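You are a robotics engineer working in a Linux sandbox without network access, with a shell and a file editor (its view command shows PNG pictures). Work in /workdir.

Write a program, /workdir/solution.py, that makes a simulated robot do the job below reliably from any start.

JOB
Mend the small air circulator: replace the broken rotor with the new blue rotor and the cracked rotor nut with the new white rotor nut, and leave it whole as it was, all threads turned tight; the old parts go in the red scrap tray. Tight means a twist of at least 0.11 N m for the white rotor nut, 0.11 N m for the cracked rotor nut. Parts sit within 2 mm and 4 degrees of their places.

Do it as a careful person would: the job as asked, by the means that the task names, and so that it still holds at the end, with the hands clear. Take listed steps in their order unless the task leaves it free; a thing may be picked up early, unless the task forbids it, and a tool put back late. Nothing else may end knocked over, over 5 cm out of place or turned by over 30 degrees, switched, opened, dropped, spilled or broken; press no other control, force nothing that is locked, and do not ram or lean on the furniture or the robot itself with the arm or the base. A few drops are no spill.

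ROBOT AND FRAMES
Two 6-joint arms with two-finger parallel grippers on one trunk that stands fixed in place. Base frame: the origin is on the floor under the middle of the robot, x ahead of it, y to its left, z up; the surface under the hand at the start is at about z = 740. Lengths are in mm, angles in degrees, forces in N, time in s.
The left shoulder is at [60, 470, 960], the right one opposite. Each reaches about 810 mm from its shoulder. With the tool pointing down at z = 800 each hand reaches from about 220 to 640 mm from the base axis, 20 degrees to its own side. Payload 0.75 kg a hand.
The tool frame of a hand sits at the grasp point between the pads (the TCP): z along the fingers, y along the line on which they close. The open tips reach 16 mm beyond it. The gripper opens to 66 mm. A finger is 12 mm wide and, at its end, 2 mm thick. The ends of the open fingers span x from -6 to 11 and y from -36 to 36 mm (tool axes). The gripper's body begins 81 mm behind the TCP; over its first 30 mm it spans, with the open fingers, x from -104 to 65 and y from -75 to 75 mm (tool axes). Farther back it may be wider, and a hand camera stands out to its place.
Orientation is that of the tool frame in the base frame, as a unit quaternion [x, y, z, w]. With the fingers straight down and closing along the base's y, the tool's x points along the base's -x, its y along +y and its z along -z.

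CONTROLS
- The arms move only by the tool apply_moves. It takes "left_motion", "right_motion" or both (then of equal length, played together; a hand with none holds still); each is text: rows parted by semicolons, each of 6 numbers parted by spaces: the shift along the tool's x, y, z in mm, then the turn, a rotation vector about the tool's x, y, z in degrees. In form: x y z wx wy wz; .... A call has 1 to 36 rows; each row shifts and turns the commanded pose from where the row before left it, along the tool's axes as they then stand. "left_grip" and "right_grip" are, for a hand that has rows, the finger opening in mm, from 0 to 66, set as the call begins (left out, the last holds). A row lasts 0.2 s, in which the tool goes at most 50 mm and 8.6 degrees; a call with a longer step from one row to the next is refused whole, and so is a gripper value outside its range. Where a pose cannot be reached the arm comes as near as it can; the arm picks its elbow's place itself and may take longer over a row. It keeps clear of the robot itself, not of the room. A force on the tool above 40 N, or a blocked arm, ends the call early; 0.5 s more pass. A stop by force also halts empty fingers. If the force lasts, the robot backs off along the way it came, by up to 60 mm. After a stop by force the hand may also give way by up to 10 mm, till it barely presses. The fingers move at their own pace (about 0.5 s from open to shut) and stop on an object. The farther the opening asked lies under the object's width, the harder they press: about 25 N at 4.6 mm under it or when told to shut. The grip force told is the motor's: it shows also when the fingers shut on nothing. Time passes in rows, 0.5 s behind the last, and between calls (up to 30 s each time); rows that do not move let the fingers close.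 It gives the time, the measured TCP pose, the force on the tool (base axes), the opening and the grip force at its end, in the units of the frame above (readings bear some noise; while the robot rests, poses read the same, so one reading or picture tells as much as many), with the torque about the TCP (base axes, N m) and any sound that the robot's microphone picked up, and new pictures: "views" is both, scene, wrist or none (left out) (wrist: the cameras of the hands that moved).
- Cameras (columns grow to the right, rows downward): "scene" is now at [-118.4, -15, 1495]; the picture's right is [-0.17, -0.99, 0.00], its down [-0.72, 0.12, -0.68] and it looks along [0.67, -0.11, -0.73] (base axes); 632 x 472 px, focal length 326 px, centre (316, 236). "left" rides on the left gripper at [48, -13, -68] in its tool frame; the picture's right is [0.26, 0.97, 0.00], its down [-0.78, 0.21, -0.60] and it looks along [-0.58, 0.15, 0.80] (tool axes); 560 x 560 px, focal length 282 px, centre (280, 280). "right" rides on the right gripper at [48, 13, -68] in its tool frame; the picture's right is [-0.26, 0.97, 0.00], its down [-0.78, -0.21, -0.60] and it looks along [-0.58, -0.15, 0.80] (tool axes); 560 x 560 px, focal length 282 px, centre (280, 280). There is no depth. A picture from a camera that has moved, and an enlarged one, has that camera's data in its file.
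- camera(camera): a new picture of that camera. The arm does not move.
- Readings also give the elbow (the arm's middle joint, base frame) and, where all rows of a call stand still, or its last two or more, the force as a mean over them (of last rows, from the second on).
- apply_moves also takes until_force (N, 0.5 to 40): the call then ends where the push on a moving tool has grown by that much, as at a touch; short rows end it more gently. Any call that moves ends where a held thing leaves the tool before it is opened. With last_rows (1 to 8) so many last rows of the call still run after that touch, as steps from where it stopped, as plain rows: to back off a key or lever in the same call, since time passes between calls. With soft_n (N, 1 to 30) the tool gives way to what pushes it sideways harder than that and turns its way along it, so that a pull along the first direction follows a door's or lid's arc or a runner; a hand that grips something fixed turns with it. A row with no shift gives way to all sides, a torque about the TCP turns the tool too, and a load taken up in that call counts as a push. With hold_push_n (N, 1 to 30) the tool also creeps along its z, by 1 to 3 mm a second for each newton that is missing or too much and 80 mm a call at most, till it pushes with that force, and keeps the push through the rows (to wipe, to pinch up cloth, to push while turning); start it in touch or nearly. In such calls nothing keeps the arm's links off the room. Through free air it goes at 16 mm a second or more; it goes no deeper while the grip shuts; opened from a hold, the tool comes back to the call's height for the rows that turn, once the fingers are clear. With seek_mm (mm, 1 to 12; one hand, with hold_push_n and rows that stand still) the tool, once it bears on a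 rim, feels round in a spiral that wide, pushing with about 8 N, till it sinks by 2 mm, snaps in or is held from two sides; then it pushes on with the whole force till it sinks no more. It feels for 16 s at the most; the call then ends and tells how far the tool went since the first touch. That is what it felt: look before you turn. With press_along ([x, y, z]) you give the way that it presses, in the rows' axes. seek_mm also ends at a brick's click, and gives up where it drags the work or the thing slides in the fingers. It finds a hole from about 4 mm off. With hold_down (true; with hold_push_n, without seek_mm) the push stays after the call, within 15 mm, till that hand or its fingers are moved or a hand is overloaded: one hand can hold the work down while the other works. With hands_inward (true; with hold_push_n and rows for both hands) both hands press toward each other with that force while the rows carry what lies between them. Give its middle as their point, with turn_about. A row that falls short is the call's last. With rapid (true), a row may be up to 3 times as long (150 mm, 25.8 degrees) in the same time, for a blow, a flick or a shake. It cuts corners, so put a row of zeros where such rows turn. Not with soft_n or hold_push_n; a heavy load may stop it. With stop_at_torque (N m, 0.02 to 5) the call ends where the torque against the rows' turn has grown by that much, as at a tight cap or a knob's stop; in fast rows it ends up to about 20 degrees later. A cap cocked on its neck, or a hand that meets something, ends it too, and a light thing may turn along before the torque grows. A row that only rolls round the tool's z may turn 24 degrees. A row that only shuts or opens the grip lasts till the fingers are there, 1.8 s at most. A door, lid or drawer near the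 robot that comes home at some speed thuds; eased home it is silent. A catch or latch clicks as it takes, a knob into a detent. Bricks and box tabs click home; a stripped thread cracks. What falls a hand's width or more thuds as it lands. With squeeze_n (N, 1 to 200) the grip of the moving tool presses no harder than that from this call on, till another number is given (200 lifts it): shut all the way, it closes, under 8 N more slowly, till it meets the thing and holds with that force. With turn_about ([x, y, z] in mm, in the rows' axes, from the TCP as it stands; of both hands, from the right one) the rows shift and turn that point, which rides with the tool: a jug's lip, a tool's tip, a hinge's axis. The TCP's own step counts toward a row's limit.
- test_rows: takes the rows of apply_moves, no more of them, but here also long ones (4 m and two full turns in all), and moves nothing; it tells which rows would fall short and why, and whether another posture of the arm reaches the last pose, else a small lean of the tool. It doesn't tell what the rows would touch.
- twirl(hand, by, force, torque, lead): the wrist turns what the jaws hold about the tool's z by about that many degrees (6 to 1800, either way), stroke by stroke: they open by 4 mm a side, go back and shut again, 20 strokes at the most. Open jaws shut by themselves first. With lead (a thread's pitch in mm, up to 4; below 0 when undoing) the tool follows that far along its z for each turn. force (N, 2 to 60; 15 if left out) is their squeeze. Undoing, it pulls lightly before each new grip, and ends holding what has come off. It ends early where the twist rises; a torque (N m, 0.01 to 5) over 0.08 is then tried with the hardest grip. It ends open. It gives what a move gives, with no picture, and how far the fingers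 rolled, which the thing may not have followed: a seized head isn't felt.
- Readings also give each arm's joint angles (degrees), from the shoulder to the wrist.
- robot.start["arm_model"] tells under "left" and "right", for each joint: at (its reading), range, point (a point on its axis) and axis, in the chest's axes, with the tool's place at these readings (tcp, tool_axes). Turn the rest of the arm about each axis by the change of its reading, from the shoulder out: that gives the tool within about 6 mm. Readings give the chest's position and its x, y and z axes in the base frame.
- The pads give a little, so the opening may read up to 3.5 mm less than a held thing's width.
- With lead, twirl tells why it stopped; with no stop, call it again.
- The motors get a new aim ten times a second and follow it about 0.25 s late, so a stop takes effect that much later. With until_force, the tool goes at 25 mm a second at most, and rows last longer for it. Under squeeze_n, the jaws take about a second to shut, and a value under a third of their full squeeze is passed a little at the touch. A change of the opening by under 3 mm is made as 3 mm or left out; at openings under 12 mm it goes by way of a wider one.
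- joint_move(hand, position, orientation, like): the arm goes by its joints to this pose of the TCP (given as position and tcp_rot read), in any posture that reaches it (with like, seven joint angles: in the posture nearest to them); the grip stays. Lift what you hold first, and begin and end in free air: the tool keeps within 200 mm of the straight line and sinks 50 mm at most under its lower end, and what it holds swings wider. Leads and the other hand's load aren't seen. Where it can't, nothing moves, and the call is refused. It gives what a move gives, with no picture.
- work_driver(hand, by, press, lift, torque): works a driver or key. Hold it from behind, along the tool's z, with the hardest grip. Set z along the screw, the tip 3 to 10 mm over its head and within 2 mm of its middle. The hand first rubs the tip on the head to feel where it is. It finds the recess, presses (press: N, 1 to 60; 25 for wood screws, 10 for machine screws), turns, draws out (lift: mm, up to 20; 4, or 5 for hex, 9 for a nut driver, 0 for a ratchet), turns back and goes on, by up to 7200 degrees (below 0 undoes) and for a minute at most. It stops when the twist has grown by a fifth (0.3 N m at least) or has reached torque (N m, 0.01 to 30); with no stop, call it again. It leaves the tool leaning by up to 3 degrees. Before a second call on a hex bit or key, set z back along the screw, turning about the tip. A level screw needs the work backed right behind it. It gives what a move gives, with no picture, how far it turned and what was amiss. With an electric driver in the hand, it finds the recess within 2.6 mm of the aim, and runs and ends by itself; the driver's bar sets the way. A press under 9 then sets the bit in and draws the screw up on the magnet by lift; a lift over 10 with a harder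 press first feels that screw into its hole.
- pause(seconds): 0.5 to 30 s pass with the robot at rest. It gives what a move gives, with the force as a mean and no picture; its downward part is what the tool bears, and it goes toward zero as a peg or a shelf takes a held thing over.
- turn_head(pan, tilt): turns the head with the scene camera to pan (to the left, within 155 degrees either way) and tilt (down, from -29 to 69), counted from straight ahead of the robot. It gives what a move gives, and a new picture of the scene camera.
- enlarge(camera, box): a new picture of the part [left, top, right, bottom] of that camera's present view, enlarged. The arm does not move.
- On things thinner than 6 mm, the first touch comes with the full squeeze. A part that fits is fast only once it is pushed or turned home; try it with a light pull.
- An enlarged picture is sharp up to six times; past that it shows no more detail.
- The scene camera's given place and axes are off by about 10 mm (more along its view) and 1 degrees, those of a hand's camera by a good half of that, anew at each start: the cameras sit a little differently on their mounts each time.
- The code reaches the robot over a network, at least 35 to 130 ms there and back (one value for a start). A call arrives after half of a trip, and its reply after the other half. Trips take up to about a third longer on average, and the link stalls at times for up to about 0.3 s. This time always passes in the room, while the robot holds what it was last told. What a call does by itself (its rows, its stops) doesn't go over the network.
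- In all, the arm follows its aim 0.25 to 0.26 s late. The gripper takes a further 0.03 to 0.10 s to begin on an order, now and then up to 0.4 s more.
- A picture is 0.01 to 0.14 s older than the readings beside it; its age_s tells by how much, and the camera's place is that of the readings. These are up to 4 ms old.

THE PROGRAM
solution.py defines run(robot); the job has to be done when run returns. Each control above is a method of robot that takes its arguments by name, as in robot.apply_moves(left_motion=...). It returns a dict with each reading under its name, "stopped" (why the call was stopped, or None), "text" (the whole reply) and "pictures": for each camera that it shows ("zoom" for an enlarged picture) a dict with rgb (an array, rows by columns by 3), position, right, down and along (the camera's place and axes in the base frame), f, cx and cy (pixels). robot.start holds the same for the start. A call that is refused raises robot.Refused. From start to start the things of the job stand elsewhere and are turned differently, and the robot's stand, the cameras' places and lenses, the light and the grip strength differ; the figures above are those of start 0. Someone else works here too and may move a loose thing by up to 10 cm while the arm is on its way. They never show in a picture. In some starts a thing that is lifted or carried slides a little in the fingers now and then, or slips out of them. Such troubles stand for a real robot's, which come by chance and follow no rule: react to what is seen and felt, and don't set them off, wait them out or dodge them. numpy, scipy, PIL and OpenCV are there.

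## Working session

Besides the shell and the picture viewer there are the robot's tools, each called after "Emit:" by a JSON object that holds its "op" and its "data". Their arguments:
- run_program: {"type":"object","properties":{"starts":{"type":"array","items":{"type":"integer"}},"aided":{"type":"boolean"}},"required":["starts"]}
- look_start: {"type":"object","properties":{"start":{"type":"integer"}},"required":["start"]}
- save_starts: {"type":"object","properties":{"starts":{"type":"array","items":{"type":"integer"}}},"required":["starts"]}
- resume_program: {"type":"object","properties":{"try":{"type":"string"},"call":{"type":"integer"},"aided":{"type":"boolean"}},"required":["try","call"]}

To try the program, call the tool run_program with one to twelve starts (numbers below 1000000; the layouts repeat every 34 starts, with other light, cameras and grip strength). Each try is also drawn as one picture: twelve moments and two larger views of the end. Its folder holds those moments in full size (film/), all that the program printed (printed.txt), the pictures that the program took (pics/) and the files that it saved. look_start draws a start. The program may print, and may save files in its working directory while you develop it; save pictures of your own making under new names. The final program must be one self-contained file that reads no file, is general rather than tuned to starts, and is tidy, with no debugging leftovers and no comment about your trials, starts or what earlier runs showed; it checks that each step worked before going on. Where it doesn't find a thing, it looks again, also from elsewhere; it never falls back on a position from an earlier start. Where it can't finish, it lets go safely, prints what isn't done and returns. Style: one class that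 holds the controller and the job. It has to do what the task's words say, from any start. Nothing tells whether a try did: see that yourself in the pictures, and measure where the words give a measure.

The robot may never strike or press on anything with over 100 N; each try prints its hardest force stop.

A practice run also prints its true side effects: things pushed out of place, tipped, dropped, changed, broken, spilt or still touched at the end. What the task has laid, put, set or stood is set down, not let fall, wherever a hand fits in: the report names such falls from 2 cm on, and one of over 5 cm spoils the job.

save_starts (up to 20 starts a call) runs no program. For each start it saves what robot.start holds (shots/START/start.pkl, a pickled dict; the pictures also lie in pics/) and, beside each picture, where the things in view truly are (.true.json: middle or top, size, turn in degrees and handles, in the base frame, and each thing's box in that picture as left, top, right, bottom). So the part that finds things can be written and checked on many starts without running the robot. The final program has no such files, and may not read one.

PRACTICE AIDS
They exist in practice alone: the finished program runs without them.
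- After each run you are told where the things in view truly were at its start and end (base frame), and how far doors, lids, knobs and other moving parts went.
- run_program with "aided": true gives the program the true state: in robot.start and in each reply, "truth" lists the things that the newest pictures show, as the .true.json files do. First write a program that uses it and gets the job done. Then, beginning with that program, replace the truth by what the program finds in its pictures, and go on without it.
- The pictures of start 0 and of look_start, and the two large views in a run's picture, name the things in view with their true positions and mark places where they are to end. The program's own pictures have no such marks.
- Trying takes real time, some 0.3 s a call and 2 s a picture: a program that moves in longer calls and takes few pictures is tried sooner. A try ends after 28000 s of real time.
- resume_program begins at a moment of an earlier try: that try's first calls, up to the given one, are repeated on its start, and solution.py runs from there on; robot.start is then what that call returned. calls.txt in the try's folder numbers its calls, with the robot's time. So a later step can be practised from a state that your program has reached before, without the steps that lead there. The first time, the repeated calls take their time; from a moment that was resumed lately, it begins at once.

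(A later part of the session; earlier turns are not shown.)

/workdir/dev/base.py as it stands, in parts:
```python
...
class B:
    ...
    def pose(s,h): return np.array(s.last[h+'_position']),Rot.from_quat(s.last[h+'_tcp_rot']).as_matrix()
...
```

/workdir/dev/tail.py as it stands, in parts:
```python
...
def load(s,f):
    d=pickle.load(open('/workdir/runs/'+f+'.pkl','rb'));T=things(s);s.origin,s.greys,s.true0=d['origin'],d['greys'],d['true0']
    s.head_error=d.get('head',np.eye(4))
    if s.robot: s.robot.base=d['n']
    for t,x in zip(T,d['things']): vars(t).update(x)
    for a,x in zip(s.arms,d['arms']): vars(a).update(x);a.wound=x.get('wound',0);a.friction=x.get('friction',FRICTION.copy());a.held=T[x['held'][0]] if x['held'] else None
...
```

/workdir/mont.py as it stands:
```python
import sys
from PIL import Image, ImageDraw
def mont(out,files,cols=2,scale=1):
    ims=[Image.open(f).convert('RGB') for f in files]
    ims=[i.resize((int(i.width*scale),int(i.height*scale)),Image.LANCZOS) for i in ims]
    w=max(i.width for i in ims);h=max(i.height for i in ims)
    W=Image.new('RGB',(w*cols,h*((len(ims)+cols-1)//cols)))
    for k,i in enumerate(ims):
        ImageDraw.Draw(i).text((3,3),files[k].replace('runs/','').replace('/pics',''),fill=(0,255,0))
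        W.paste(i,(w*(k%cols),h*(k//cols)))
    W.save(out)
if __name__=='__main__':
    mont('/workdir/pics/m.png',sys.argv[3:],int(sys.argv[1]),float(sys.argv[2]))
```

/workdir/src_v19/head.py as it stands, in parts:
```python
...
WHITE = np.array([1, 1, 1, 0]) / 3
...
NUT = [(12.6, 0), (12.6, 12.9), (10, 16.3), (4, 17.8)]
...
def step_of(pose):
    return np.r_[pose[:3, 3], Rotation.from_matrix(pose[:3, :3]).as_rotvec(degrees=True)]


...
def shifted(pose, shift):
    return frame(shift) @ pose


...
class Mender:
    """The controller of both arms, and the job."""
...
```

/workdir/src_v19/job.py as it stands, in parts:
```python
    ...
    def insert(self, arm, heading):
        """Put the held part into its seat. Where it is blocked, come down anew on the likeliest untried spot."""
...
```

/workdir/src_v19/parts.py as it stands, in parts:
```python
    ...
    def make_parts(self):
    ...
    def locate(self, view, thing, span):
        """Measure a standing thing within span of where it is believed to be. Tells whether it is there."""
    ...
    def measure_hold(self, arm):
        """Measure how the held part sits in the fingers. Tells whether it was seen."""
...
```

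View /workdir/pics/m.png

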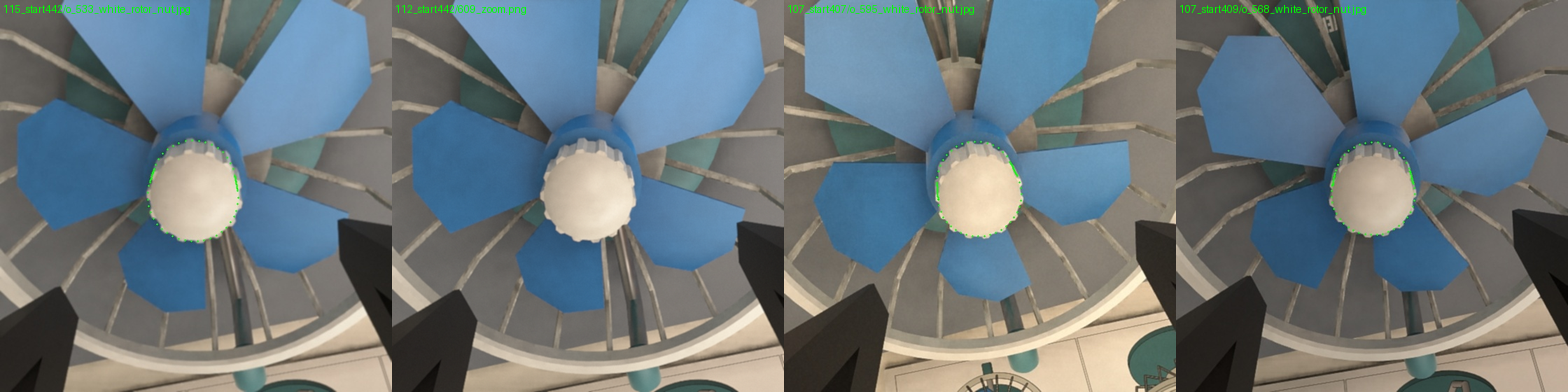

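```bash
cd /workdir && cat > dev/t_nutcol.py <<'E'
import pickle,glob,sys,os,json
sys.path.insert(0,'/workdir')
exec(open('/workdir/src/head.py').read()+open('/workdir/src/motion.py').read()+open('/workdir/src/vision.py').read()+open('/workdir/src/parts.py').read())
np.set_printoptions(precision=2,suppress=True,linewidth=200)
s=Mender.__new__(Mender);s.make_parts()
last={}
def match(*a,**k):
    r=Mender.match(s,*a,**k);last['r']=r;return r
s.match=match
def view_of(f,png=None):
    d=pickle.load(open(f,'rb'));v=SimpleNamespace(**d['view'])
    im=cv2.imdecode(d['png'],1)[...,::-1].astype(np.float32)
    if png: im=cv2.GaussianBlur(cv2.imread(png)[...,::-1].astype(np.float32),(0,0),.7)
    v.image=im/d['grey'];v.hidden=cv2.imdecode(d['hid'],0);return v,d
cols={'W':WHITE,'R':np.array([1.,0,0,0]),'RG':np.array([.7,.3,0,0])}
rows=[]
for j in sorted(glob.glob('/workdir/runs/107_*/o_*[0-9]_white_rotor_nut.jpg')+glob.glob('/workdir/runs/11[15]_*/o_*[0-9]_white_rotor_nut.jpg')):
    f=j.replace('_white_rotor_nut.jpg','.pkl');v,d=view_of(f);b=d['before'];out=[]
    for c in cols.values():
        n=s.new_nut;n.outline=partial(silhouette,NUT,c);n.pose,n.level=b['pose'],b['level'];n.state='fitted'
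        s.locate(v,n,b['span']);P=v.pose@last['r'].pose
        out+= [last['r'].share,norm((P-b['pose'])[:2,3]),P[2,3]-b['level']]
    rows.append([b['span']]+out)
rows=np.array(rows)
for sp in np.unique(rows[:,0]):
    R=rows[rows[:,0]==sp];print(sp,len(R));print(' min',R.min(0)[1:]);print(' med',np.median(R,0)[1:]);print(' max',R.max(0)[1:])
for p in (609,652,801):
    v,d=view_of('/workdir/runs/115_start442/o_533.pkl','/workdir/runs/112_start442/pics/%d_zoom.png'%p);b=d['before']
    for k,c in cols.items():
        o=[]
        for dx in ([0,0,0],[1,0,0],[-1,0,0],[0,1,0],[0,-1,0],[1,1,0],[-1,-1,0]):
            n=s.new_nut;n.outline=partial(silhouette,NUT,c);n.pose,n.level=shifted(b['pose'],dx),b['level']
            s.locate(v,n,b['span']);P=v.pose@last['r'].pose;o.append('%.2f/%.1f'%(last['r'].share,P[2,3]))
        print(p,k,*o)
E
python3 dev/t_nutcol.py
```

```text
4.0 25
 min [0.61 0.08 0.   0.63 0.04 0.14 0.64 0.05 0.12]
 med [0.79 0.65 0.71 0.78 0.83 0.93 0.79 0.79 0.9 ]
 max [0.87 1.01 1.25 0.91 1.04 1.27 0.94 1.03 1.26]
7.0 25
 min [0.57 0.11 0.62 0.57 0.3  0.72 0.57 0.28 0.71]
 med [0.73 0.79 1.02 0.78 0.79 1.08 0.76 0.82 1.09]
 max [0.88 1.09 1.37 0.87 1.11 1.4  0.87 1.11 1.39]
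30.0 27
 min [ 0.04  0.57 -0.46  0.04  0.57 -0.45  0.01  0.58 -0.46]
 med [ 0.79  4.58 -0.12  0.79  4.58 -0.07  0.8   4.58 -0.07]
 max [ 0.87 34.95  0.75  0.87 33.58  0.85  0.87 32.65  0.84]
609 W 0.55/101.2 0.54/101.2 0.54/101.2 0.54/101.2 0.55/101.2 0.55/101.2 0.72/100.8
609 R 0.57/101.3 0.57/101.3 0.57/101.3 0.58/101.3 0.55/101.3 0.60/101.3 0.57/101.3
609 RG 0.57/101.3 0.60/101.3 0.60/101.3 0.60/101.3 0.58/101.3 0.60/101.3 0.61/101.3
652 W 0.73/100.6 0.76/100.6 0.76/100.6 0.73/100.6 0.73/100.6 0.78/100.6 0.73/100.6
652 R 0.76/101.2 0.76/101.2 0.76/101.2 0.76/101.2 0.76/101.2 0.76/101.2 0.76/101.2
652 RG 0.75/101.2 0.76/101.2 0.76/101.2 0.75/101.2 0.75/101.1 0.75/101.2 0.75/101.2
801 W 0.75/100.7 0.76/100.7 0.75/100.7 0.75/100.7 0.75/100.7 0.75/100.7 0.75/100.7
801 R 0.75/101.3 0.72/101.3 0.72/101.3 0.70/101.3 0.72/101.3 0.72/101.3 0.73/101.3
801 RG 0.75/101.3 0.75/101.3 0.72/101.3 0.76/101.3 0.73/101.3 0.75/101.3 0.72/101.3
```

```bash
cd /workdir && sed -n '1,/^cols=/p' dev/t_nutcol.py | head -n -1 > dev/t_grain.py && cat >> dev/t_grain.py <<'E'
G=(3,4,4.5)
for name,n in (('white_rotor_nut',s.new_nut),('cracked_rotor_nut',s.old_nut)):
    rows=[]
    for j in sorted(glob.glob('/workdir/runs/107_*/o_*[0-9]_%s.jpg'%name)+glob.glob('/workdir/runs/11[15]_*/o_*[0-9]_%s.jpg'%name)):
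        f=j.replace('_%s.jpg'%name,'.pkl');v,d=view_of(f);b=d['before'];out=[];P0=None
        for g in G:
            n.grain=g;n.pose,n.level=b['pose'],b['level'];n.state='fitted'
            s.locate(v,n,b['span']);P=v.pose@last['r'].pose
            if P0 is None: P0=P
            out+= [last['r'].share,norm((P-P0)[:2,3]),P[2,3]-b['level']]
        rows.append([b['span']]+out)
    rows=np.array(rows);print(name)
    print('neg',rows[rows[:,1]<.45]);rows=rows[rows[:,1]>=.45]
    for sp in np.unique(rows[:,0]):
        R=rows[rows[:,0]==sp];print(sp,len(R));print(' min',R.min(0)[1:]);print(' med',np.median(R,0)[1:]);print(' max',R.max(0)[1:])
for p in (609,):
    v,d=view_of('/workdir/runs/115_start442/o_533.pkl','/workdir/runs/112_start442/pics/%d_zoom.png'%p);b=d['before']
    for g in G:
        o=[]
        for dx in ([0,0,0],[1,0,0],[-1,0,0],[0,1,0],[0,-1,0],[1,1,0],[-1,-1,0]):
            n=s.new_nut;n.grain=g;n.pose,n.level=shifted(b['pose'],dx),b['level']
            s.locate(v,n,b['span']);P=v.pose@last['r'].pose;o.append('%.2f/%.1f'%(last['r'].share,P[2,3]))
        print(p,g,*o)
E
python3 dev/t_grain.py; grep -n grain src/*.py
```

```text
white_rotor_nut
neg [[30.    0.04  0.    0.11  0.07  0.15  0.1   0.07  0.27  0.1 ]]
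4.0 25
 min [0.61 0.   0.   0.85 0.03 0.1  0.86 0.04 0.12]
 med [0.79 0.   0.71 0.91 0.06 0.64 1.   0.09 0.58]
 max [0.87 0.   1.25 1.   0.3  0.93 1.   0.4  0.84]
7.0 25
 min [0.57 0.   0.62 0.81 0.06 0.53 0.94 0.07 0.6 ]
 med [0.73 0.   1.02 0.99 0.12 0.85 1.   0.18 0.76]
 max [0.88 0.   1.37 1.   0.54 1.17 1.   0.32 1.07]
30.0 26
 min [ 0.67  0.   -0.46  0.83  0.   -0.27  0.86  0.02 -0.22]
 med [ 0.79  0.   -0.13  0.91  0.06 -0.04  0.97  0.08 -0.01]
 max [0.87 0.   0.75 1.   0.19 0.59 1.   0.23 0.53]
cracked_rotor_nut
neg [[30.    0.31  0.    0.06  0.32  0.37  0.11  0.32  0.35  0.1 ]
 [30.    0.25  0.   -0.12  0.27  1.52  0.1   0.27  1.44  0.08]
 [30.    0.    0.   -0.    0.    0.   -0.    0.    0.   -0.  ]]
7.0 50
 min [0.66 0.   0.64 0.9  0.04 0.58 0.94 0.06 0.52]
 med [0.82 0.   0.95 0.98 0.16 0.79 1.   0.22 0.71]
 max [0.97 0.   1.23 1.   0.35 0.98 1.   0.44 0.91]
30.0 29
 min [0.82 0.   2.13 0.88 0.06 1.86 0.91 0.07 1.7 ]
 med [0.88 0.   2.78 0.96 0.18 2.39 0.99 0.26 2.21]
 max [0.94 0.   3.58 1.   0.25 3.2  1.   0.37 3.03]
609 3 0.55/101.2 0.54/101.2 0.54/101.2 0.54/101.2 0.55/101.2 0.55/101.2 0.72/100.8
609 4 1.00/101.1 1.00/101.0 1.00/101.0 1.00/101.1 1.00/101.1 1.00/101.1 0.85/100.8
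609 4.5 1.00/101.0 1.00/101.0 1.00/101.0 1.00/101.0 1.00/101.0 1.00/101.0 0.87/100.9
src/parts.py:5:    def make_thing(name, outline, pitch, state="fixed", seat=None, level=0, turns=(0,), grain=1.0, **sizes):
src/parts.py:14:                               turns=turns, grain=grain, pose=frame(level * UP), proud=0, lean=0, refuted=[],
src/parts.py:19:        nut = dict(pitch=2.5, seat=100 * UP, grain=3, radius=14, height=18, width=24.2, grip=5, entry=10, bite=1.8,
src/parts.py:24:        self.rim = make("fan's rim", self.round_outline, 2, grain=2, radius=101, width=6, pinch=3)
src/parts.py:26:        self.tray = make("scrap tray", tray_outline, 8, "missing", turns=range(-90, 90, 6), grain=2.5, radius=85,
src/parts.py:28:        self.pins = [make("guard pin", partial(silhouette, PIN, RED), 1.5, "fitted", lug + 93 * UP, grain=1.5,
src/parts.py:109:                            max(4, 1.5 * thing.pitch * view.focal / distance), grain=thing.grain)
src/parts.py:154:                                 np.eye(6)[5] * turn, part.grain) for reach, turn in starts),
src/parts.py:270:                result = self.match(view, relative, part.outline, spread, pixels, grain=1.3)
src/vision.py:146:    def match(self, view, relative, shape, spread, reach, start=None, grain=1):
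src/vision.py:150:        reach and grain, in pixels, how far off its edges may lie at first and in the end.
src/vision.py:154:        reaches = [max(grain + 1, reach * 0.65 ** k) for k in range(int(np.log(max(reach / 2, 1)) / 0.43) + 3)]
src/vision.py:163:            scale = max(grain / 2, reach / 5)
src/vision.py:172:        hits = int((np.abs(miss) < grain).sum())
```

```bash
cd /workdir && sed -n '1,/^cols=/p' dev/t_nutcol.py | head -n -1 > dev/t_grain2.py && cat >> dev/t_grain2.py <<'E'
G=(3,4)
for name,n in (('held_white_rotor_nut',s.new_nut),('held_cracked_rotor_nut',s.old_nut)):
    rows=[]
    for j in sorted(glob.glob('/workdir/runs/10[0-7]_*/o_*[0-9]_%s.jpg'%name)+glob.glob('/workdir/runs/11[135]_*/o_*[0-9]_%s.jpg'%name)):
        f=j.replace('_%s.jpg'%name,'.pkl');v,d=view_of(f);b=d['before'];out=[];P0=None
        arm=SimpleNamespace(held=n,fit=None)
        s.look=lambda *a: v;s.tool=lambda *a: np.eye(4);s.lens=lambda *a:b['lens']
        for g in G:
            n.grain=g;n.in_hand=b['in_hand'].copy();n.state='held';R=[]
            def m(*a,**k):
                r=Mender.match(s,*a,**k);R.append(r);return r
            s.match=m
            s.measure_hold(arm);r=max(R,key=lambda r:r.hits-r.odds);P=b['lens']@r.pose
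            if P0 is None: P0=P
            out+= [r.share,*(P-P0)[:3,3],step_of(P@inv(P0))[4]]
        rows.append(out)
    rows=np.array(rows);print(name,len(rows))
    print('neg',rows[rows[:,0]<.6]);R=rows[rows[:,0]>=.6]
    print(' min',R.min(0));print(' med',np.median(R,0));print(' sd',R.std(0));print(' max',R.max(0))
E
python3 dev/t_grain2.py
```

```text
held_white_rotor_nut 69
neg [[ 0.57  0.    0.    0.   -0.    0.59 -0.2   0.02  0.74  0.5 ]]
 min [ 0.65  0.    0.    0.   -0.    0.72 -0.29 -0.25 -1.24 -2.75]
 med [ 0.82  0.    0.    0.    0.    0.9   0.05 -0.01 -0.07 -0.14]
 sd [0.06 0.   0.   0.   0.   0.05 0.18 0.06 0.25 0.87]
 max [0.95 0.   0.   0.   0.   0.98 0.86 0.17 0.53 3.45]
held_cracked_rotor_nut 109
neg []
 min [ 0.68  0.    0.    0.   -0.    0.77 -0.96 -0.47 -1.39 -5.12]
 med [ 0.81  0.    0.    0.   -0.    0.93 -0.    0.   -0.03 -0.07]
 sd [0.06 0.   0.   0.   0.   0.05 0.24 0.1  0.39 1.12]
 max [0.98 0.   0.   0.   0.   1.   0.92 0.19 1.02 3.68]
```

```bash
cd /workdir && sed -i 's/seat=100 \* UP, grain=3, radius=14/seat=100 * UP, grain=4, radius=14/' src/parts.py && grep -n "grain=4" src/parts.py && cat src/*.py | awk 'length>120' | head; ./fin.sh; cp solution.py old/solution_v19.py; rm -rf src_v19; cp -r src src_v19; tail -5 solution.py; python3 -c "print([(n,n%34) for n in range(450,490)])"
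```

```text
19:        nut = dict(pitch=2.5, seat=100 * UP, grain=4, radius=14, height=18, width=24.2, grip=5, entry=10, bite=1.8,
        print("The air circulator is mended.")


def run(robot):
    Mender(robot).run()
[(450, 8), (451, 9), (452, 10), (453, 11), (454, 12), (455, 13), (456, 14), (457, 15), (458, 16), (459, 17), (460, 18), (461, 19), (462, 20), (463, 21), (464, 22), (465, 23), (466, 24), (467, 25), (468, 26), (469, 27), (470, 28), (471, 29), (472, 30), (473, 31), (474, 32), (475, 33), (476, 0), (477, 1), (478, 2), (479, 3), (480, 4), (481, 5), (482, 6), (483, 7), (484, 8), (485, 9), (486, 10), (487, 11), (488, 12), (489, 13)]
```

Emit:
{"op": "run_program", "data": {"starts": [450,451,452,453,454,455,456,457,458,459,460,462]}}

```text
start 450: the program ran to its end; ended at 1136 s after 723 calls; force stops 0; side effects: none; picture: runs/116_start450/film.png
truly, at the start (base frame, mm): blue rotor middle [520.0, 39.0, 763.0], turned -90.0 degrees; front guard middle [470.0, -135.0, 864.0], turned -90.0 degrees; white rotor nut middle [382.0, 6.0, 758.0], turned 24.0 degrees; guard pin middle [470.0, -227.0, 854.0], turned -90.0 degrees; broken rotor middle [463.0, -138.0, 835.0], turned -90.0 degrees; cracked rotor nut middle [470.0, -135.0, 858.0], turned -90.0 degrees; red scrap tray top [450.0, 219.0, 753.0], turned -90.0 degrees; red scrap tray middle [450.0, 219.0, 760.0], turned -90.0 degrees; small fan body middle [470.0, -135.0, 804.0], turned -90.0 degrees; fan parts board middle [450.0, -70.0, 750.0], turned -90.0 degrees; small air circulator leaflet middle [731.0, -146.0, 873.0], turned -91.0 degrees
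truly, at the end (base frame, mm): blue rotor middle [468.0, -138.0, 835.0], turned -125.0 degrees; front guard middle [470.0, -135.0, 864.0], turned -91.0 degrees; white rotor nut middle [470.0, -136.0, 858.0], turned -35.0 degrees; guard pin middle [471.0, -44.0, 854.0], turned -102.0 degrees; guard pin middle [469.0, -228.0, 854.0], turned -86.0 degrees; broken rotor middle [473.0, 208.0, 767.0], turned -39.0 degrees; cracked rotor nut middle [376.0, 214.0, 762.0], turned 108.0 degrees; red scrap tray top [450.0, 219.0, 753.0], turned -90.0 degrees; red scrap tray middle [450.0, 219.0, 760.0], turned -90.0 degrees; small fan body middle [470.0, -136.0, 804.0], turned -90.0 degrees
The air circulator is mended.

start 451: the program ran to its end; ended at 1071 s after 680 calls; force stops 0; side effects: none; picture: runs/116_start451/film.png
truly, at the start (base frame, mm): blue rotor middle [470.0, -11.0, 763.0], turned -90.0 degrees; front guard middle [420.0, -185.0, 864.0], turned -90.0 degrees; white rotor nut middle [427.0, -346.0, 758.0], turned 66.0 degrees; guard pin middle [420.0, -277.0, 854.0], turned -90.0 degrees; broken rotor middle [413.0, -188.0, 835.0], turned -90.0 degrees; cracked rotor nut middle [420.0, -185.0, 858.0], turned -90.0 degrees; red scrap tray top [400.0, 169.0, 753.0], turned -90.0 degrees; fan parts board middle [400.0, -120.0, 750.0], turned -90.0 degrees; red scrap tray middle [400.0, 169.0, 760.0], turned -90.0 degrees; small fan body middle [420.0, -185.0, 804.0], turned -90.0 degrees; small air circulator leaflet middle [708.0, -196.0, 873.0], turned -97.0 degrees
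truly, at the end (base frame, mm): blue rotor middle [419.0, -190.0, 835.0], turned -105.0 degrees; front guard middle [419.0, -186.0, 864.0], turned -94.0 degrees; guard pin middle [426.0, -95.0, 854.0], turned -87.0 degrees; guard pin middle [413.0, -279.0, 854.0], turned -92.0 degrees; broken rotor middle [425.0, 158.0, 767.0], turned -34.0 degrees; cracked rotor nut middle [323.0, 166.0, 762.0], turned 107.0 degrees; red scrap tray top [400.0, 169.0, 753.0], turned -90.0 degrees; small fan body middle [419.0, -187.0, 804.0], turned -94.0 degrees; red scrap tray middle [400.0, 169.0, 760.0], turned -90.0 degrees; fan parts board middle [400.0, -120.0, 750.0], turned -90.0 degrees
The air circulator is mended.

start 452: the program ran to its end; ended at 1125 s after 701 calls; force stops 0; side effects: none; picture: runs/116_start452/film.png
truly, at the start (base frame, mm): blue rotor middle [520.0, 39.0, 763.0], turned -90.0 degrees; front guard middle [470.0, -135.0, 864.0], turned -90.0 degrees; white rotor nut middle [317.0, -222.0, 758.0], turned 149.0 degrees; guard pin middle [470.0, -43.0, 854.0], turned -90.0 degrees; guard pin middle [470.0, -227.0, 854.0], turned -90.0 degrees; broken rotor middle [463.0, -138.0, 835.0], turned -90.0 degrees; cracked rotor nut middle [470.0, -135.0, 858.0], turned -90.0 degrees; red scrap tray top [450.0, 219.0, 753.0], turned -90.0 degrees; fan parts board middle [450.0, -70.0, 750.0], turned -90.0 degrees; small fan body middle [470.0, -135.0, 804.0], turned -90.0 degrees; red scrap tray middle [450.0, 219.0, 760.0], turned -90.0 degrees
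truly, at the end (base frame, mm): blue rotor middle [464.0, -139.0, 835.0], turned -133.0 degrees; front guard middle [467.0, -136.0, 864.0], turned -91.0 degrees; guard pin middle [468.0, -44.0, 854.0], turned -96.0 degrees; guard pin middle [465.0, -228.0, 854.0], turned -87.0 degrees; broken rotor middle [474.0, 208.0, 767.0], turned -34.0 degrees; cracked rotor nut middle [374.0, 216.0, 762.0], turned 107.0 degrees; red scrap tray top [450.0, 219.0, 753.0], turned -90.0 degrees; red scrap tray middle [450.0, 219.0, 760.0], turned -90.0 degrees; small fan body middle [467.0, -136.0, 804.0], turned -91.0 degrees
The air circulator is mended.

start 453: the program ran to its end; ended at 1093 s after 658 calls; force stops 0; side effects: none; picture: runs/116_start453/film.png
truly, at the start (base frame, mm): blue rotor middle [371.0, 56.0, 763.0], turned 97.0 degrees; front guard middle [420.0, -135.0, 864.0], turned -90.0 degrees; white rotor nut middle [273.0, -216.0, 758.0], turned -54.0 degrees; guard pin middle [420.0, -43.0, 854.0], turned -90.0 degrees; guard pin middle [420.0, -227.0, 854.0], turned -90.0 degrees; broken rotor middle [413.0, -138.0, 835.0], turned -90.0 degrees; cracked rotor nut middle [420.0, -135.0, 858.0], turned -90.0 degrees; red scrap tray top [400.0, 219.0, 753.0], turned -90.0 degrees; fan parts board middle [400.0, -70.0, 750.0], turned -90.0 degrees; small fan body middle [420.0, -135.0, 804.0], turned -90.0 degrees; red scrap tray middle [400.0, 219.0, 760.0], turned -90.0 degrees; small air circulator leaflet middle [714.0, -107.0, 873.0], turned -92.0 degrees
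truly, at the end (base frame, mm): blue rotor middle [419.0, -131.0, 835.0], turned 92.0 degrees; front guard middle [419.0, -134.0, 864.0], turned -90.0 degrees; guard pin middle [418.0, -42.0, 854.0], turned -102.0 degrees; guard pin middle [419.0, -226.0, 854.0], turned -101.0 degrees; broken rotor middle [426.0, 209.0, 767.0], turned -34.0 degrees; cracked rotor nut middle [325.0, 215.0, 762.0], turned 114.0 degrees; red scrap tray top [400.0, 219.0, 753.0], turned -90.0 degrees; red scrap tray middle [400.0, 219.0, 760.0], turned -90.0 degrees; small fan body middle [419.0, -134.0, 804.0], turned -90.0 degrees
The air circulator is mended.

start 454: the program ran to its end; ended at 1067 s after 684 calls; force stops 0; side effects: none; picture: runs/116_start454/film.png
truly, at the start (base frame, mm): blue rotor middle [570.0, -61.0, 763.0], turned -90.0 degrees; front guard middle [520.0, -235.0, 864.0], turned -90.0 degrees; white rotor nut middle [499.0, -397.0, 758.0], turned -98.0 degrees; guard pin middle [520.0, -327.0, 854.0], turned -90.0 degrees; broken rotor middle [513.0, -238.0, 835.0], turned -90.0 degrees; cracked rotor nut middle [520.0, -235.0, 858.0], turned -90.0 degrees; red scrap tray top [500.0, 119.0, 753.0], turned -90.0 degrees; small fan body middle [520.0, -235.0, 804.0], turned -90.0 degrees; red scrap tray middle [500.0, 119.0, 760.0], turned -90.0 degrees; fan parts board middle [500.0, -170.0, 750.0], turned -90.0 degrees
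truly, at the end (base frame, mm): blue rotor middle [516.0, -239.0, 835.0], turned -104.0 degrees; front guard middle [517.0, -236.0, 864.0], turned -92.0 degrees; guard pin middle [519.0, -144.0, 854.0], turned -96.0 degrees; guard pin middle [514.0, -328.0, 854.0], turned -103.0 degrees; broken rotor middle [527.0, 108.0, 767.0], turned -36.0 degrees; cracked rotor nut middle [422.0, 116.0, 762.0], turned 93.0 degrees; red scrap tray top [500.0, 119.0, 753.0], turned -90.0 degrees; small fan body middle [517.0, -236.0, 804.0], turned -92.0 degrees; fan parts board middle [500.0, -170.0, 750.0], turned -90.0 degrees
The air circulator is mended.

start 455: the program ran to its end; ended at 1078 s after 685 calls; force stops 0; side effects: none; picture: runs/116_start455/film.png
truly, at the start (base frame, mm): blue rotor middle [470.0, 89.0, 763.0], turned -90.0 degrees; front guard middle [420.0, -85.0, 864.0], turned -90.0 degrees; white rotor nut middle [326.0, -254.0, 758.0], turned 68.0 degrees; guard pin middle [420.0, 7.0, 854.0], turned -90.0 degrees; guard pin middle [420.0, -177.0, 854.0], turned -90.0 degrees; broken rotor middle [413.0, -88.0, 835.0], turned -90.0 degrees; cracked rotor nut middle [420.0, -85.0, 858.0], turned -90.0 degrees; red scrap tray top [400.0, 269.0, 753.0], turned -90.0 degrees; fan parts board middle [400.0, -20.0, 750.0], turned -90.0 degrees; red scrap tray middle [400.0, 269.0, 760.0], turned -90.0 degrees; small fan body middle [420.0, -85.0, 804.0], turned -90.0 degrees; small air circulator leaflet middle [713.0, -31.0, 873.0], turned -91.0 degrees
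truly, at the end (base frame, mm): blue rotor middle [416.0, -89.0, 835.0], turned -135.0 degrees; front guard middle [418.0, -87.0, 864.0], turned -91.0 degrees; white rotor nut middle [418.0, -87.0, 858.0], turned 111.0 degrees; guard pin middle [420.0, 5.0, 854.0], turned -103.0 degrees; guard pin middle [416.0, -179.0, 854.0], turned -103.0 degrees; broken rotor middle [421.0, 264.0, 767.0], turned -93.0 degrees; cracked rotor nut middle [324.0, 266.0, 762.0], turned 129.0 degrees; red scrap tray top [400.0, 269.0, 753.0], turned -90.0 degrees; red scrap tray middle [400.0, 269.0, 760.0], turned -90.0 degrees
The air circulator is mended.

start 456: the program ran to its end; ended at 1002 s after 639 calls; force stops 0; side effects: none; picture: runs/116_start456/film.png
truly, at the start (base frame, mm): blue rotor middle [470.0, -61.0, 763.0], turned -90.0 degrees; front guard middle [420.0, -235.0, 864.0], turned -90.0 degrees; white rotor nut middle [383.0, -407.0, 758.0], turned 135.0 degrees; guard pin middle [420.0, -143.0, 854.0], turned -90.0 degrees; guard pin middle [420.0, -327.0, 854.0], turned -90.0 degrees; broken rotor middle [413.0, -238.0, 835.0], turned -90.0 degrees; cracked rotor nut middle [420.0, -235.0, 858.0], turned -90.0 degrees; red scrap tray top [400.0, 119.0, 753.0], turned -90.0 degrees; fan parts board middle [400.0, -170.0, 750.0], turned -90.0 degrees; small fan body middle [420.0, -235.0, 804.0], turned -90.0 degrees; red scrap tray middle [400.0, 119.0, 760.0], turned -90.0 degrees
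truly, at the end (base frame, mm): blue rotor middle [418.0, -239.0, 835.0], turned 16.0 degrees; front guard middle [415.0, -239.0, 864.0], turned -93.0 degrees; guard pin middle [420.0, -148.0, 854.0], turned -99.0 degrees; guard pin middle [410.0, -332.0, 854.0], turned -91.0 degrees; broken rotor middle [425.0, 106.0, 767.0], turned -36.0 degrees; cracked rotor nut middle [322.0, 116.0, 762.0], turned 103.0 degrees; red scrap tray top [400.0, 119.0, 753.0], turned -90.0 degrees; small fan body middle [415.0, -240.0, 804.0], turned -93.0 degrees; fan parts board middle [400.0, -170.0, 750.0], turned -90.0 degrees; red scrap tray middle [400.0, 119.0, 760.0], turned -90.0 degrees
The air circulator is mended.

start 457: the program ran to its end; ended at 1043 s after 677 calls; force stops 0; side effects: none; picture: runs/116_start457/film.png
truly, at the start (base frame, mm): blue rotor middle [470.0, 89.0, 763.0], turned -90.0 degrees; front guard middle [420.0, -85.0, 864.0], turned -90.0 degrees; white rotor nut middle [459.0, -268.0, 758.0], turned 150.0 degrees; guard pin middle [420.0, 7.0, 854.0], turned -90.0 degrees; guard pin middle [420.0, -177.0, 854.0], turned -90.0 degrees; broken rotor middle [413.0, -88.0, 835.0], turned -90.0 degrees; red scrap tray top [400.0, 269.0, 753.0], turned -90.0 degrees; small fan body middle [420.0, -85.0, 804.0], turned -90.0 degrees; fan parts board middle [400.0, -20.0, 750.0], turned -90.0 degrees; red scrap tray middle [400.0, 269.0, 760.0], turned -90.0 degrees
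truly, at the end (base frame, mm): blue rotor middle [417.0, -90.0, 835.0], turned -104.0 degrees; front guard middle [418.0, -87.0, 864.0], turned -91.0 degrees; white rotor nut middle [418.0, -87.0, 858.0], turned 168.0 degrees; guard pin middle [419.0, 5.0, 854.0], turned -93.0 degrees; guard pin middle [416.0, -179.0, 854.0], turned -103.0 degrees; broken rotor middle [420.0, 263.0, 767.0], turned -93.0 degrees; cracked rotor nut middle [323.0, 263.0, 762.0], turned 133.0 degrees; red scrap tray top [400.0, 269.0, 753.0], turned -90.0 degrees; red scrap tray middle [400.0, 269.0, 760.0], turned -90.0 degrees; small fan body middle [418.0, -87.0, 804.0], turned -91.0 degrees
The air circulator is mended.

start 458: the program ran to its end; ended at 1081 s after 659 calls; force stops 0; side effects: none; picture: runs/116_start458/film.png
truly, at the start (base frame, mm): blue rotor middle [520.0, 39.0, 763.0], turned -90.0 degrees; front guard middle [470.0, -135.0, 864.0], turned -90.0 degrees; white rotor nut middle [301.0, -111.0, 758.0], turned -113.0 degrees; guard pin middle [470.0, -43.0, 854.0], turned -90.0 degrees; guard pin middle [470.0, -227.0, 854.0], turned -90.0 degrees; broken rotor middle [463.0, -138.0, 835.0], turned -90.0 degrees; cracked rotor nut middle [470.0, -135.0, 858.0], turned -90.0 degrees; red scrap tray top [450.0, 219.0, 753.0], turned -90.0 degrees; small fan body middle [470.0, -135.0, 804.0], turned -90.0 degrees; fan parts board middle [450.0, -70.0, 750.0], turned -90.0 degrees; red scrap tray middle [450.0, 219.0, 760.0], turned -90.0 degrees
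truly, at the end (base frame, mm): blue rotor middle [468.0, -138.0, 835.0], turned -130.0 degrees; front guard middle [470.0, -136.0, 864.0], turned -90.0 degrees; white rotor nut middle [470.0, -136.0, 858.0], turned 154.0 degrees; guard pin middle [470.0, -44.0, 854.0], turned -95.0 degrees; guard pin middle [469.0, -228.0, 854.0], turned -105.0 degrees; broken rotor middle [476.0, 205.0, 767.0], turned -36.0 degrees; cracked rotor nut middle [372.0, 216.0, 762.0], turned 106.0 degrees; red scrap tray top [450.0, 219.0, 753.0], turned -90.0 degrees; red scrap tray middle [450.0, 219.0, 760.0], turned -90.0 degrees; small fan body middle [470.0, -136.0, 804.0], turned -90.0 degrees
The air circulator is mended.

start 459: the program ran to its end; ended at 808 s after 428 calls; force stops 0; side effects: none; picture: runs/116_start459/film.png
truly, at the start (base frame, mm): blue rotor middle [570.0, -11.0, 763.0], turned -90.0 degrees; front guard middle [520.0, -185.0, 864.0], turned -90.0 degrees; white rotor nut middle [387.0, -115.0, 758.0], turned 53.0 degrees; guard pin middle [520.0, -93.0, 854.0], turned -90.0 degrees; guard pin middle [520.0, -277.0, 854.0], turned -90.0 degrees; broken rotor middle [513.0, -188.0, 835.0], turned -90.0 degrees; cracked rotor nut middle [520.0, -185.0, 858.0], turned -90.0 degrees; red scrap tray top [500.0, 169.0, 753.0], turned -90.0 degrees; red scrap tray middle [500.0, 169.0, 760.0], turned -90.0 degrees; fan parts board middle [500.0, -120.0, 750.0], turned -90.0 degrees; small fan body middle [520.0, -185.0, 804.0], turned -90.0 degrees
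truly, at the end (base frame, mm): blue rotor middle [570.0, -11.0, 763.0], turned -90.0 degrees; front guard middle [499.0, -605.0, 761.0], turned -90.0 degrees; white rotor nut middle [387.0, -115.0, 758.0], turned 53.0 degrees; guard pin middle [500.0, -513.0, 753.0], turned -92.0 degrees; guard pin middle [500.0, -697.0, 753.0], turned -89.0 degrees; broken rotor middle [514.0, -189.0, 835.0], turned -83.0 degrees; red scrap tray top [500.0, 169.0, 753.0], turned -90.0 degrees; red scrap tray middle [500.0, 169.0, 760.0], turned -90.0 degrees; small fan body middle [520.0, -185.0, 804.0], turned -90.0 degrees
While putting the cracked rotor nut in the tray: the fingers didn't close on the cracked rotor nut.
While putting the cracked rotor nut in the tray: the cracked rotor nut isn't where it was seen.
While putting the cracked rotor nut in the tray: the cracked rotor nut isn't where it was seen.
While putting the cracked rotor nut in the tray: the fallen cracked rotor nut isn't found.
While putting the cracked rotor nut in the tray: the fallen cracked rotor nut isn't found.
While putting the cracked rotor nut in the tray: the fallen cracked rotor nut isn't found.
While putting the cracked rotor nut in the tray: the fallen cracked rotor nut isn't found.
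While putting the cracked rotor nut in the tray: the fallen cracked rotor nut isn't found.
Not done: putting the cracked rotor nut in the tray; putting the broken rotor in the tray; fitting the blue rotor; screwing the white nut on tight; fitting the guard; pressing the guard pins home; checking the work.

start 460: the program ran to its end; ended at 1134 s after 694 calls; force stops 0; side effects: none; picture: runs/116_start460/film.png
truly, at the start (base frame, mm): blue rotor middle [520.0, 39.0, 763.0], turned -90.0 degrees; front guard middle [470.0, -135.0, 864.0], turned -90.0 degrees; white rotor nut middle [297.0, -171.0, 758.0], turned -9.0 degrees; guard pin middle [470.0, -43.0, 854.0], turned -90.0 degrees; guard pin middle [470.0, -227.0, 854.0], turned -90.0 degrees; broken rotor middle [463.0, -138.0, 835.0], turned -90.0 degrees; red scrap tray top [450.0, 219.0, 753.0], turned -90.0 degrees; small fan body middle [470.0, -135.0, 804.0], turned -90.0 degrees; fan parts board middle [450.0, -70.0, 750.0], turned -90.0 degrees; red scrap tray middle [450.0, 219.0, 760.0], turned -90.0 degrees
truly, at the end (base frame, mm): blue rotor middle [467.0, -137.0, 835.0], turned -132.0 degrees; front guard middle [470.0, -135.0, 864.0], turned -91.0 degrees; guard pin middle [470.0, -43.0, 854.0], turned -94.0 degrees; guard pin middle [469.0, -227.0, 854.0], turned -126.0 degrees; broken rotor middle [475.0, 206.0, 767.0], turned -38.0 degrees; cracked rotor nut middle [374.0, 215.0, 762.0], turned 107.0 degrees; red scrap tray top [450.0, 219.0, 753.0], turned -90.0 degrees; red scrap tray middle [450.0, 219.0, 760.0], turned -90.0 degrees; small fan body middle [469.0, -135.0, 804.0], turned -91.0 degrees
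While putting the broken rotor in the tray: the broken rotor isn't where it was seen.
The air circulator is mended.

start 462: the program ran to its end; ended at 1277 s after 783 calls; force stops 0; side effects: none; picture: runs/116_start462/film.png
truly, at the start (base frame, mm): blue rotor middle [499.0, 98.0, 763.0], turned -90.0 degrees; front guard middle [470.0, -85.0, 864.0], turned -90.0 degrees; white rotor nut middle [335.0, -107.0, 758.0], turned -148.0 degrees; guard pin middle [470.0, -177.0, 854.0], turned -90.0 degrees; broken rotor middle [463.0, -88.0, 835.0], turned -90.0 degrees; cracked rotor nut middle [470.0, -85.0, 858.0], turned -90.0 degrees; red scrap tray top [450.0, 269.0, 753.0], turned -90.0 degrees; small fan body middle [470.0, -85.0, 804.0], turned -90.0 degrees; fan parts board middle [450.0, -20.0, 750.0], turned -90.0 degrees; red scrap tray middle [450.0, 269.0, 760.0], turned -90.0 degrees
truly, at the end (base frame, mm): blue rotor middle [466.0, -89.0, 835.0], turned -119.0 degrees; front guard middle [467.0, -86.0, 864.0], turned -92.0 degrees; white rotor nut middle [467.0, -87.0, 858.0], turned -146.0 degrees; guard pin middle [471.0, 5.0, 854.0], turned -103.0 degrees; guard pin middle [464.0, -178.0, 854.0], turned -103.0 degrees; broken rotor middle [473.0, 265.0, 767.0], turned -108.0 degrees; cracked rotor nut middle [379.0, 264.0, 762.0], turned 132.0 degrees; red scrap tray top [450.0, 269.0, 753.0], turned -90.0 degrees; red scrap tray middle [450.0, 269.0, 760.0], turned -90.0 degrees
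While fitting the blue rotor: the blue rotor slipped out of the fingers.
The air circulator is mended.
```

```bash
cd /workdir && r=runs/116_start459; ls $r $r/pics | head -150 | tr '\n' ' '; sed -n 150,260p $r/calls.txt | cut -c1-170
```

```text
runs/116_start459: calls.txt film film.png pics printed.txt solution.py  runs/116_start459/pics: 000_left.json 000_left.png 000_right.json 000_right.png 000_scene.json 000_scene.png 006_scene.json 006_scene.png 007_zoom.json 007_zoom.png 010_right.json 010_right.png 015_right.json 015_right.png 020_right.json 020_right.png 024_zoom.json 024_zoom.png 029_zoom.json 029_zoom.png 033_zoom.json 033_zoom.png 038_zoom.json 038_zoom.png 044_zoom.json 044_zoom.png 052_zoom.json 052_zoom.png 061_left.json 061_left.png 064_left.json 064_left.png 068_left.json 068_left.png 071_zoom.json 071_zoom.png 075_zoom.json 075_zoom.png 076_zoom.json 076_zoom.png 077_zoom.json 077_zoom.png 082_zoom.json 082_zoom.png 105_zoom.json 105_zoom.png 128_right.json 128_right.png 129_zoom.json 129_zoom.png 130_zoom.json 130_zoom.png 133_right.json 133_right.png 156_right.json 156_right.png 165_right.json 165_right.png 169_right.json 169_right.png 173_right.json 173_right.png 174_zoom.json 174_zoom.png 189_right.json 189_right.png 192_right.json 192_right.png 196_right.json 196_right.png 197_zoom.json 197_zoom.png 208_right.json 208_right.png 216_right.json 216_right.png 226_right.json 226_right.png 234_right.json 234_right.png 242_right.json 242_right.png 249_right.json 249_right.png 258_right.json 258_right.png 266_right.json 266_right.png 280_zoom.json 280_zoom.png 284_right.json 284_right.png 287_right.json 287_right.png 290_right.json 290_right.png 291_zoom.json 291_zoom.png 296_zoom.json 296_zoom.png 299_right.json 299_right.png 302_right.json 302_right.png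 305_right.json 305_right.png 306_zoom.json 306_zoom.png 311_zoom.json 311_zoom.png 314_right.json 314_right.png 317_right.json 317_right.png 320_zoom.json 320_zoom.png 324_zoom.json 324_zoom.png 327_zoom.json 327_zoom.png 330_zoom.json 330_zoom.png 335_zoom.json 335_zoom.png 338_zoom.json 338_zoom.png 341_zoom.json 341_zoom.png 345_right.json 345_right.png 348_right.json 348_right.png 351_right.json 351_right.png 354_right.json 354_right.png 357_right.json 357_right.png 360_right.json 360_right.png 363_right.json 150 245.5 s apply_moves
151 246.7 s apply_moves
152 247.9 s apply_moves
153 248.9 s apply_moves
154 251.7 s apply_moves
155 252.8 s apply_moves
156 253.8 s apply_moves
157 255.8 s apply_moves
158 256.6 s joint_move
159 259.2 s apply_moves
160 259.3 s camera
161 260.2 s joint_move
162 262.0 s apply_moves
163 262.1 s camera
164 263.0 s joint_move
165 269.4 s apply_moves
166 269.5 s camera
167 269.6 s enlarge
168 271.6 s apply_moves
169 272.8 s apply_moves
170 274.0 s apply_moves
171 275.1 s apply_moves
172 276.1 s apply_moves
173 280.1 s apply_moves
174 281.3 s apply_moves
175 282.3 s apply_moves
176 285.8 s apply_moves
177 285.9 s camera
178 287.1 s apply_moves
179 288.3 s apply_moves
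180 289.3 s apply_moves
181 293.2 s apply_moves
182 294.4 s apply_moves
183 295.4 s apply_moves
184 299.0 s apply_moves
185 299.0 s camera
186 300.2 s apply_moves
187 301.4 s apply_moves
188 302.6 s apply_moves
189 303.6 s apply_moves
190 307.6 s apply_moves
191 308.7 s apply_moves
192 309.5 s apply_moves
193 313.1 s apply_moves
194 313.1 s camera
195 314.4 s apply_moves
196 315.3 s apply_moves
197 319.3 s apply_moves
198 320.5 s apply_moves
199 321.5 s apply_moves
200 325.0 s apply_moves
201 325.1 s camera
202 326.3 s apply_moves
203 327.3 s apply_moves
204 331.2 s apply_moves
205 332.4 s apply_moves
206 333.2 s apply_moves
207 336.8 s apply_moves
208 336.9 s camera
209 338.1 s apply_moves
210 339.1 s apply_moves
211 343.1 s apply_moves
212 344.2 s apply_moves
213 345.2 s apply_moves
214 348.8 s apply_moves
215 348.9 s camera
216 350.1 s apply_moves
217 351.2 s apply_moves
218 352.2 s apply_moves
219 356.2 s apply_moves
220 357.4 s apply_moves
221 358.4 s apply_moves
222 361.9 s apply_moves
223 362.0 s camera
224 363.2 s apply_moves
225 364.4 s apply_moves
226 365.4 s apply_moves
227 369.4 s apply_moves
228 370.5 s apply_moves
229 371.3 s apply_moves
230 374.9 s apply_moves
231 374.9 s camera
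232 376.1 s apply_moves
233 377.3 s apply_moves
234 378.5 s apply_moves
235 379.7 s apply_moves
236 380.7 s apply_moves
237 381.6 s apply_moves
238 382.8 s apply_moves
239 383.6 s apply_moves
240 385.6 s apply_moves
241 386.3 s joint_move
242 394.1 s apply_moves
243 394.9 s apply_moves
244 395.0 s enlarge
245 396.1 s joint_move
246 400.7 s apply_moves
247 400.8 s camera
248 401.7 s joint_move
249 403.1 s apply_moves
250 403.1 s camera
251 404.1 s joint_move
252 410.3 s apply_moves
253 410.4 s camera
254 410.4 s enlarge
255 411.2 s joint_move
256 419.1 s apply_moves
257 420.0 s apply_moves
258 420.1 s enlarge
259 421.2 s joint_move
260 425.8 s apply_moves
```

View /workdir/runs/116_start459/film.png

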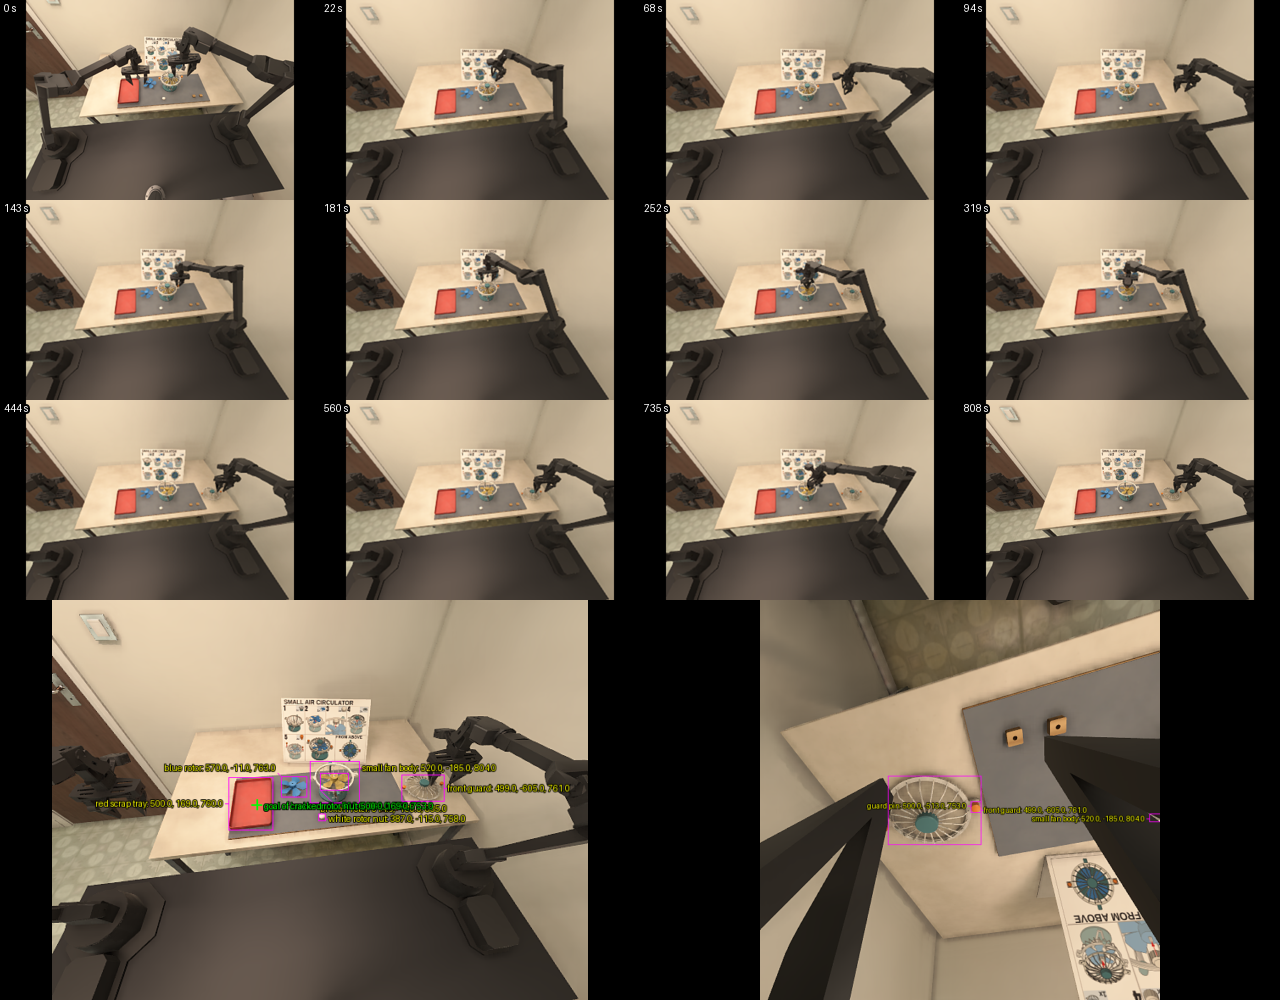

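```bash
cd /workdir && p=runs/116_start459/pics; python3 mont.py 4 0.7 $p/197_zoom.png $p/208_right.png $p/216_right.png $p/226_right.png $p/234_right.png $p/242_right.png $p/249_right.png $p/258_right.png $p/266_right.png $p/284_right.png $p/287_right.png $p/291_zoom.png
```

```text
(no output)
```

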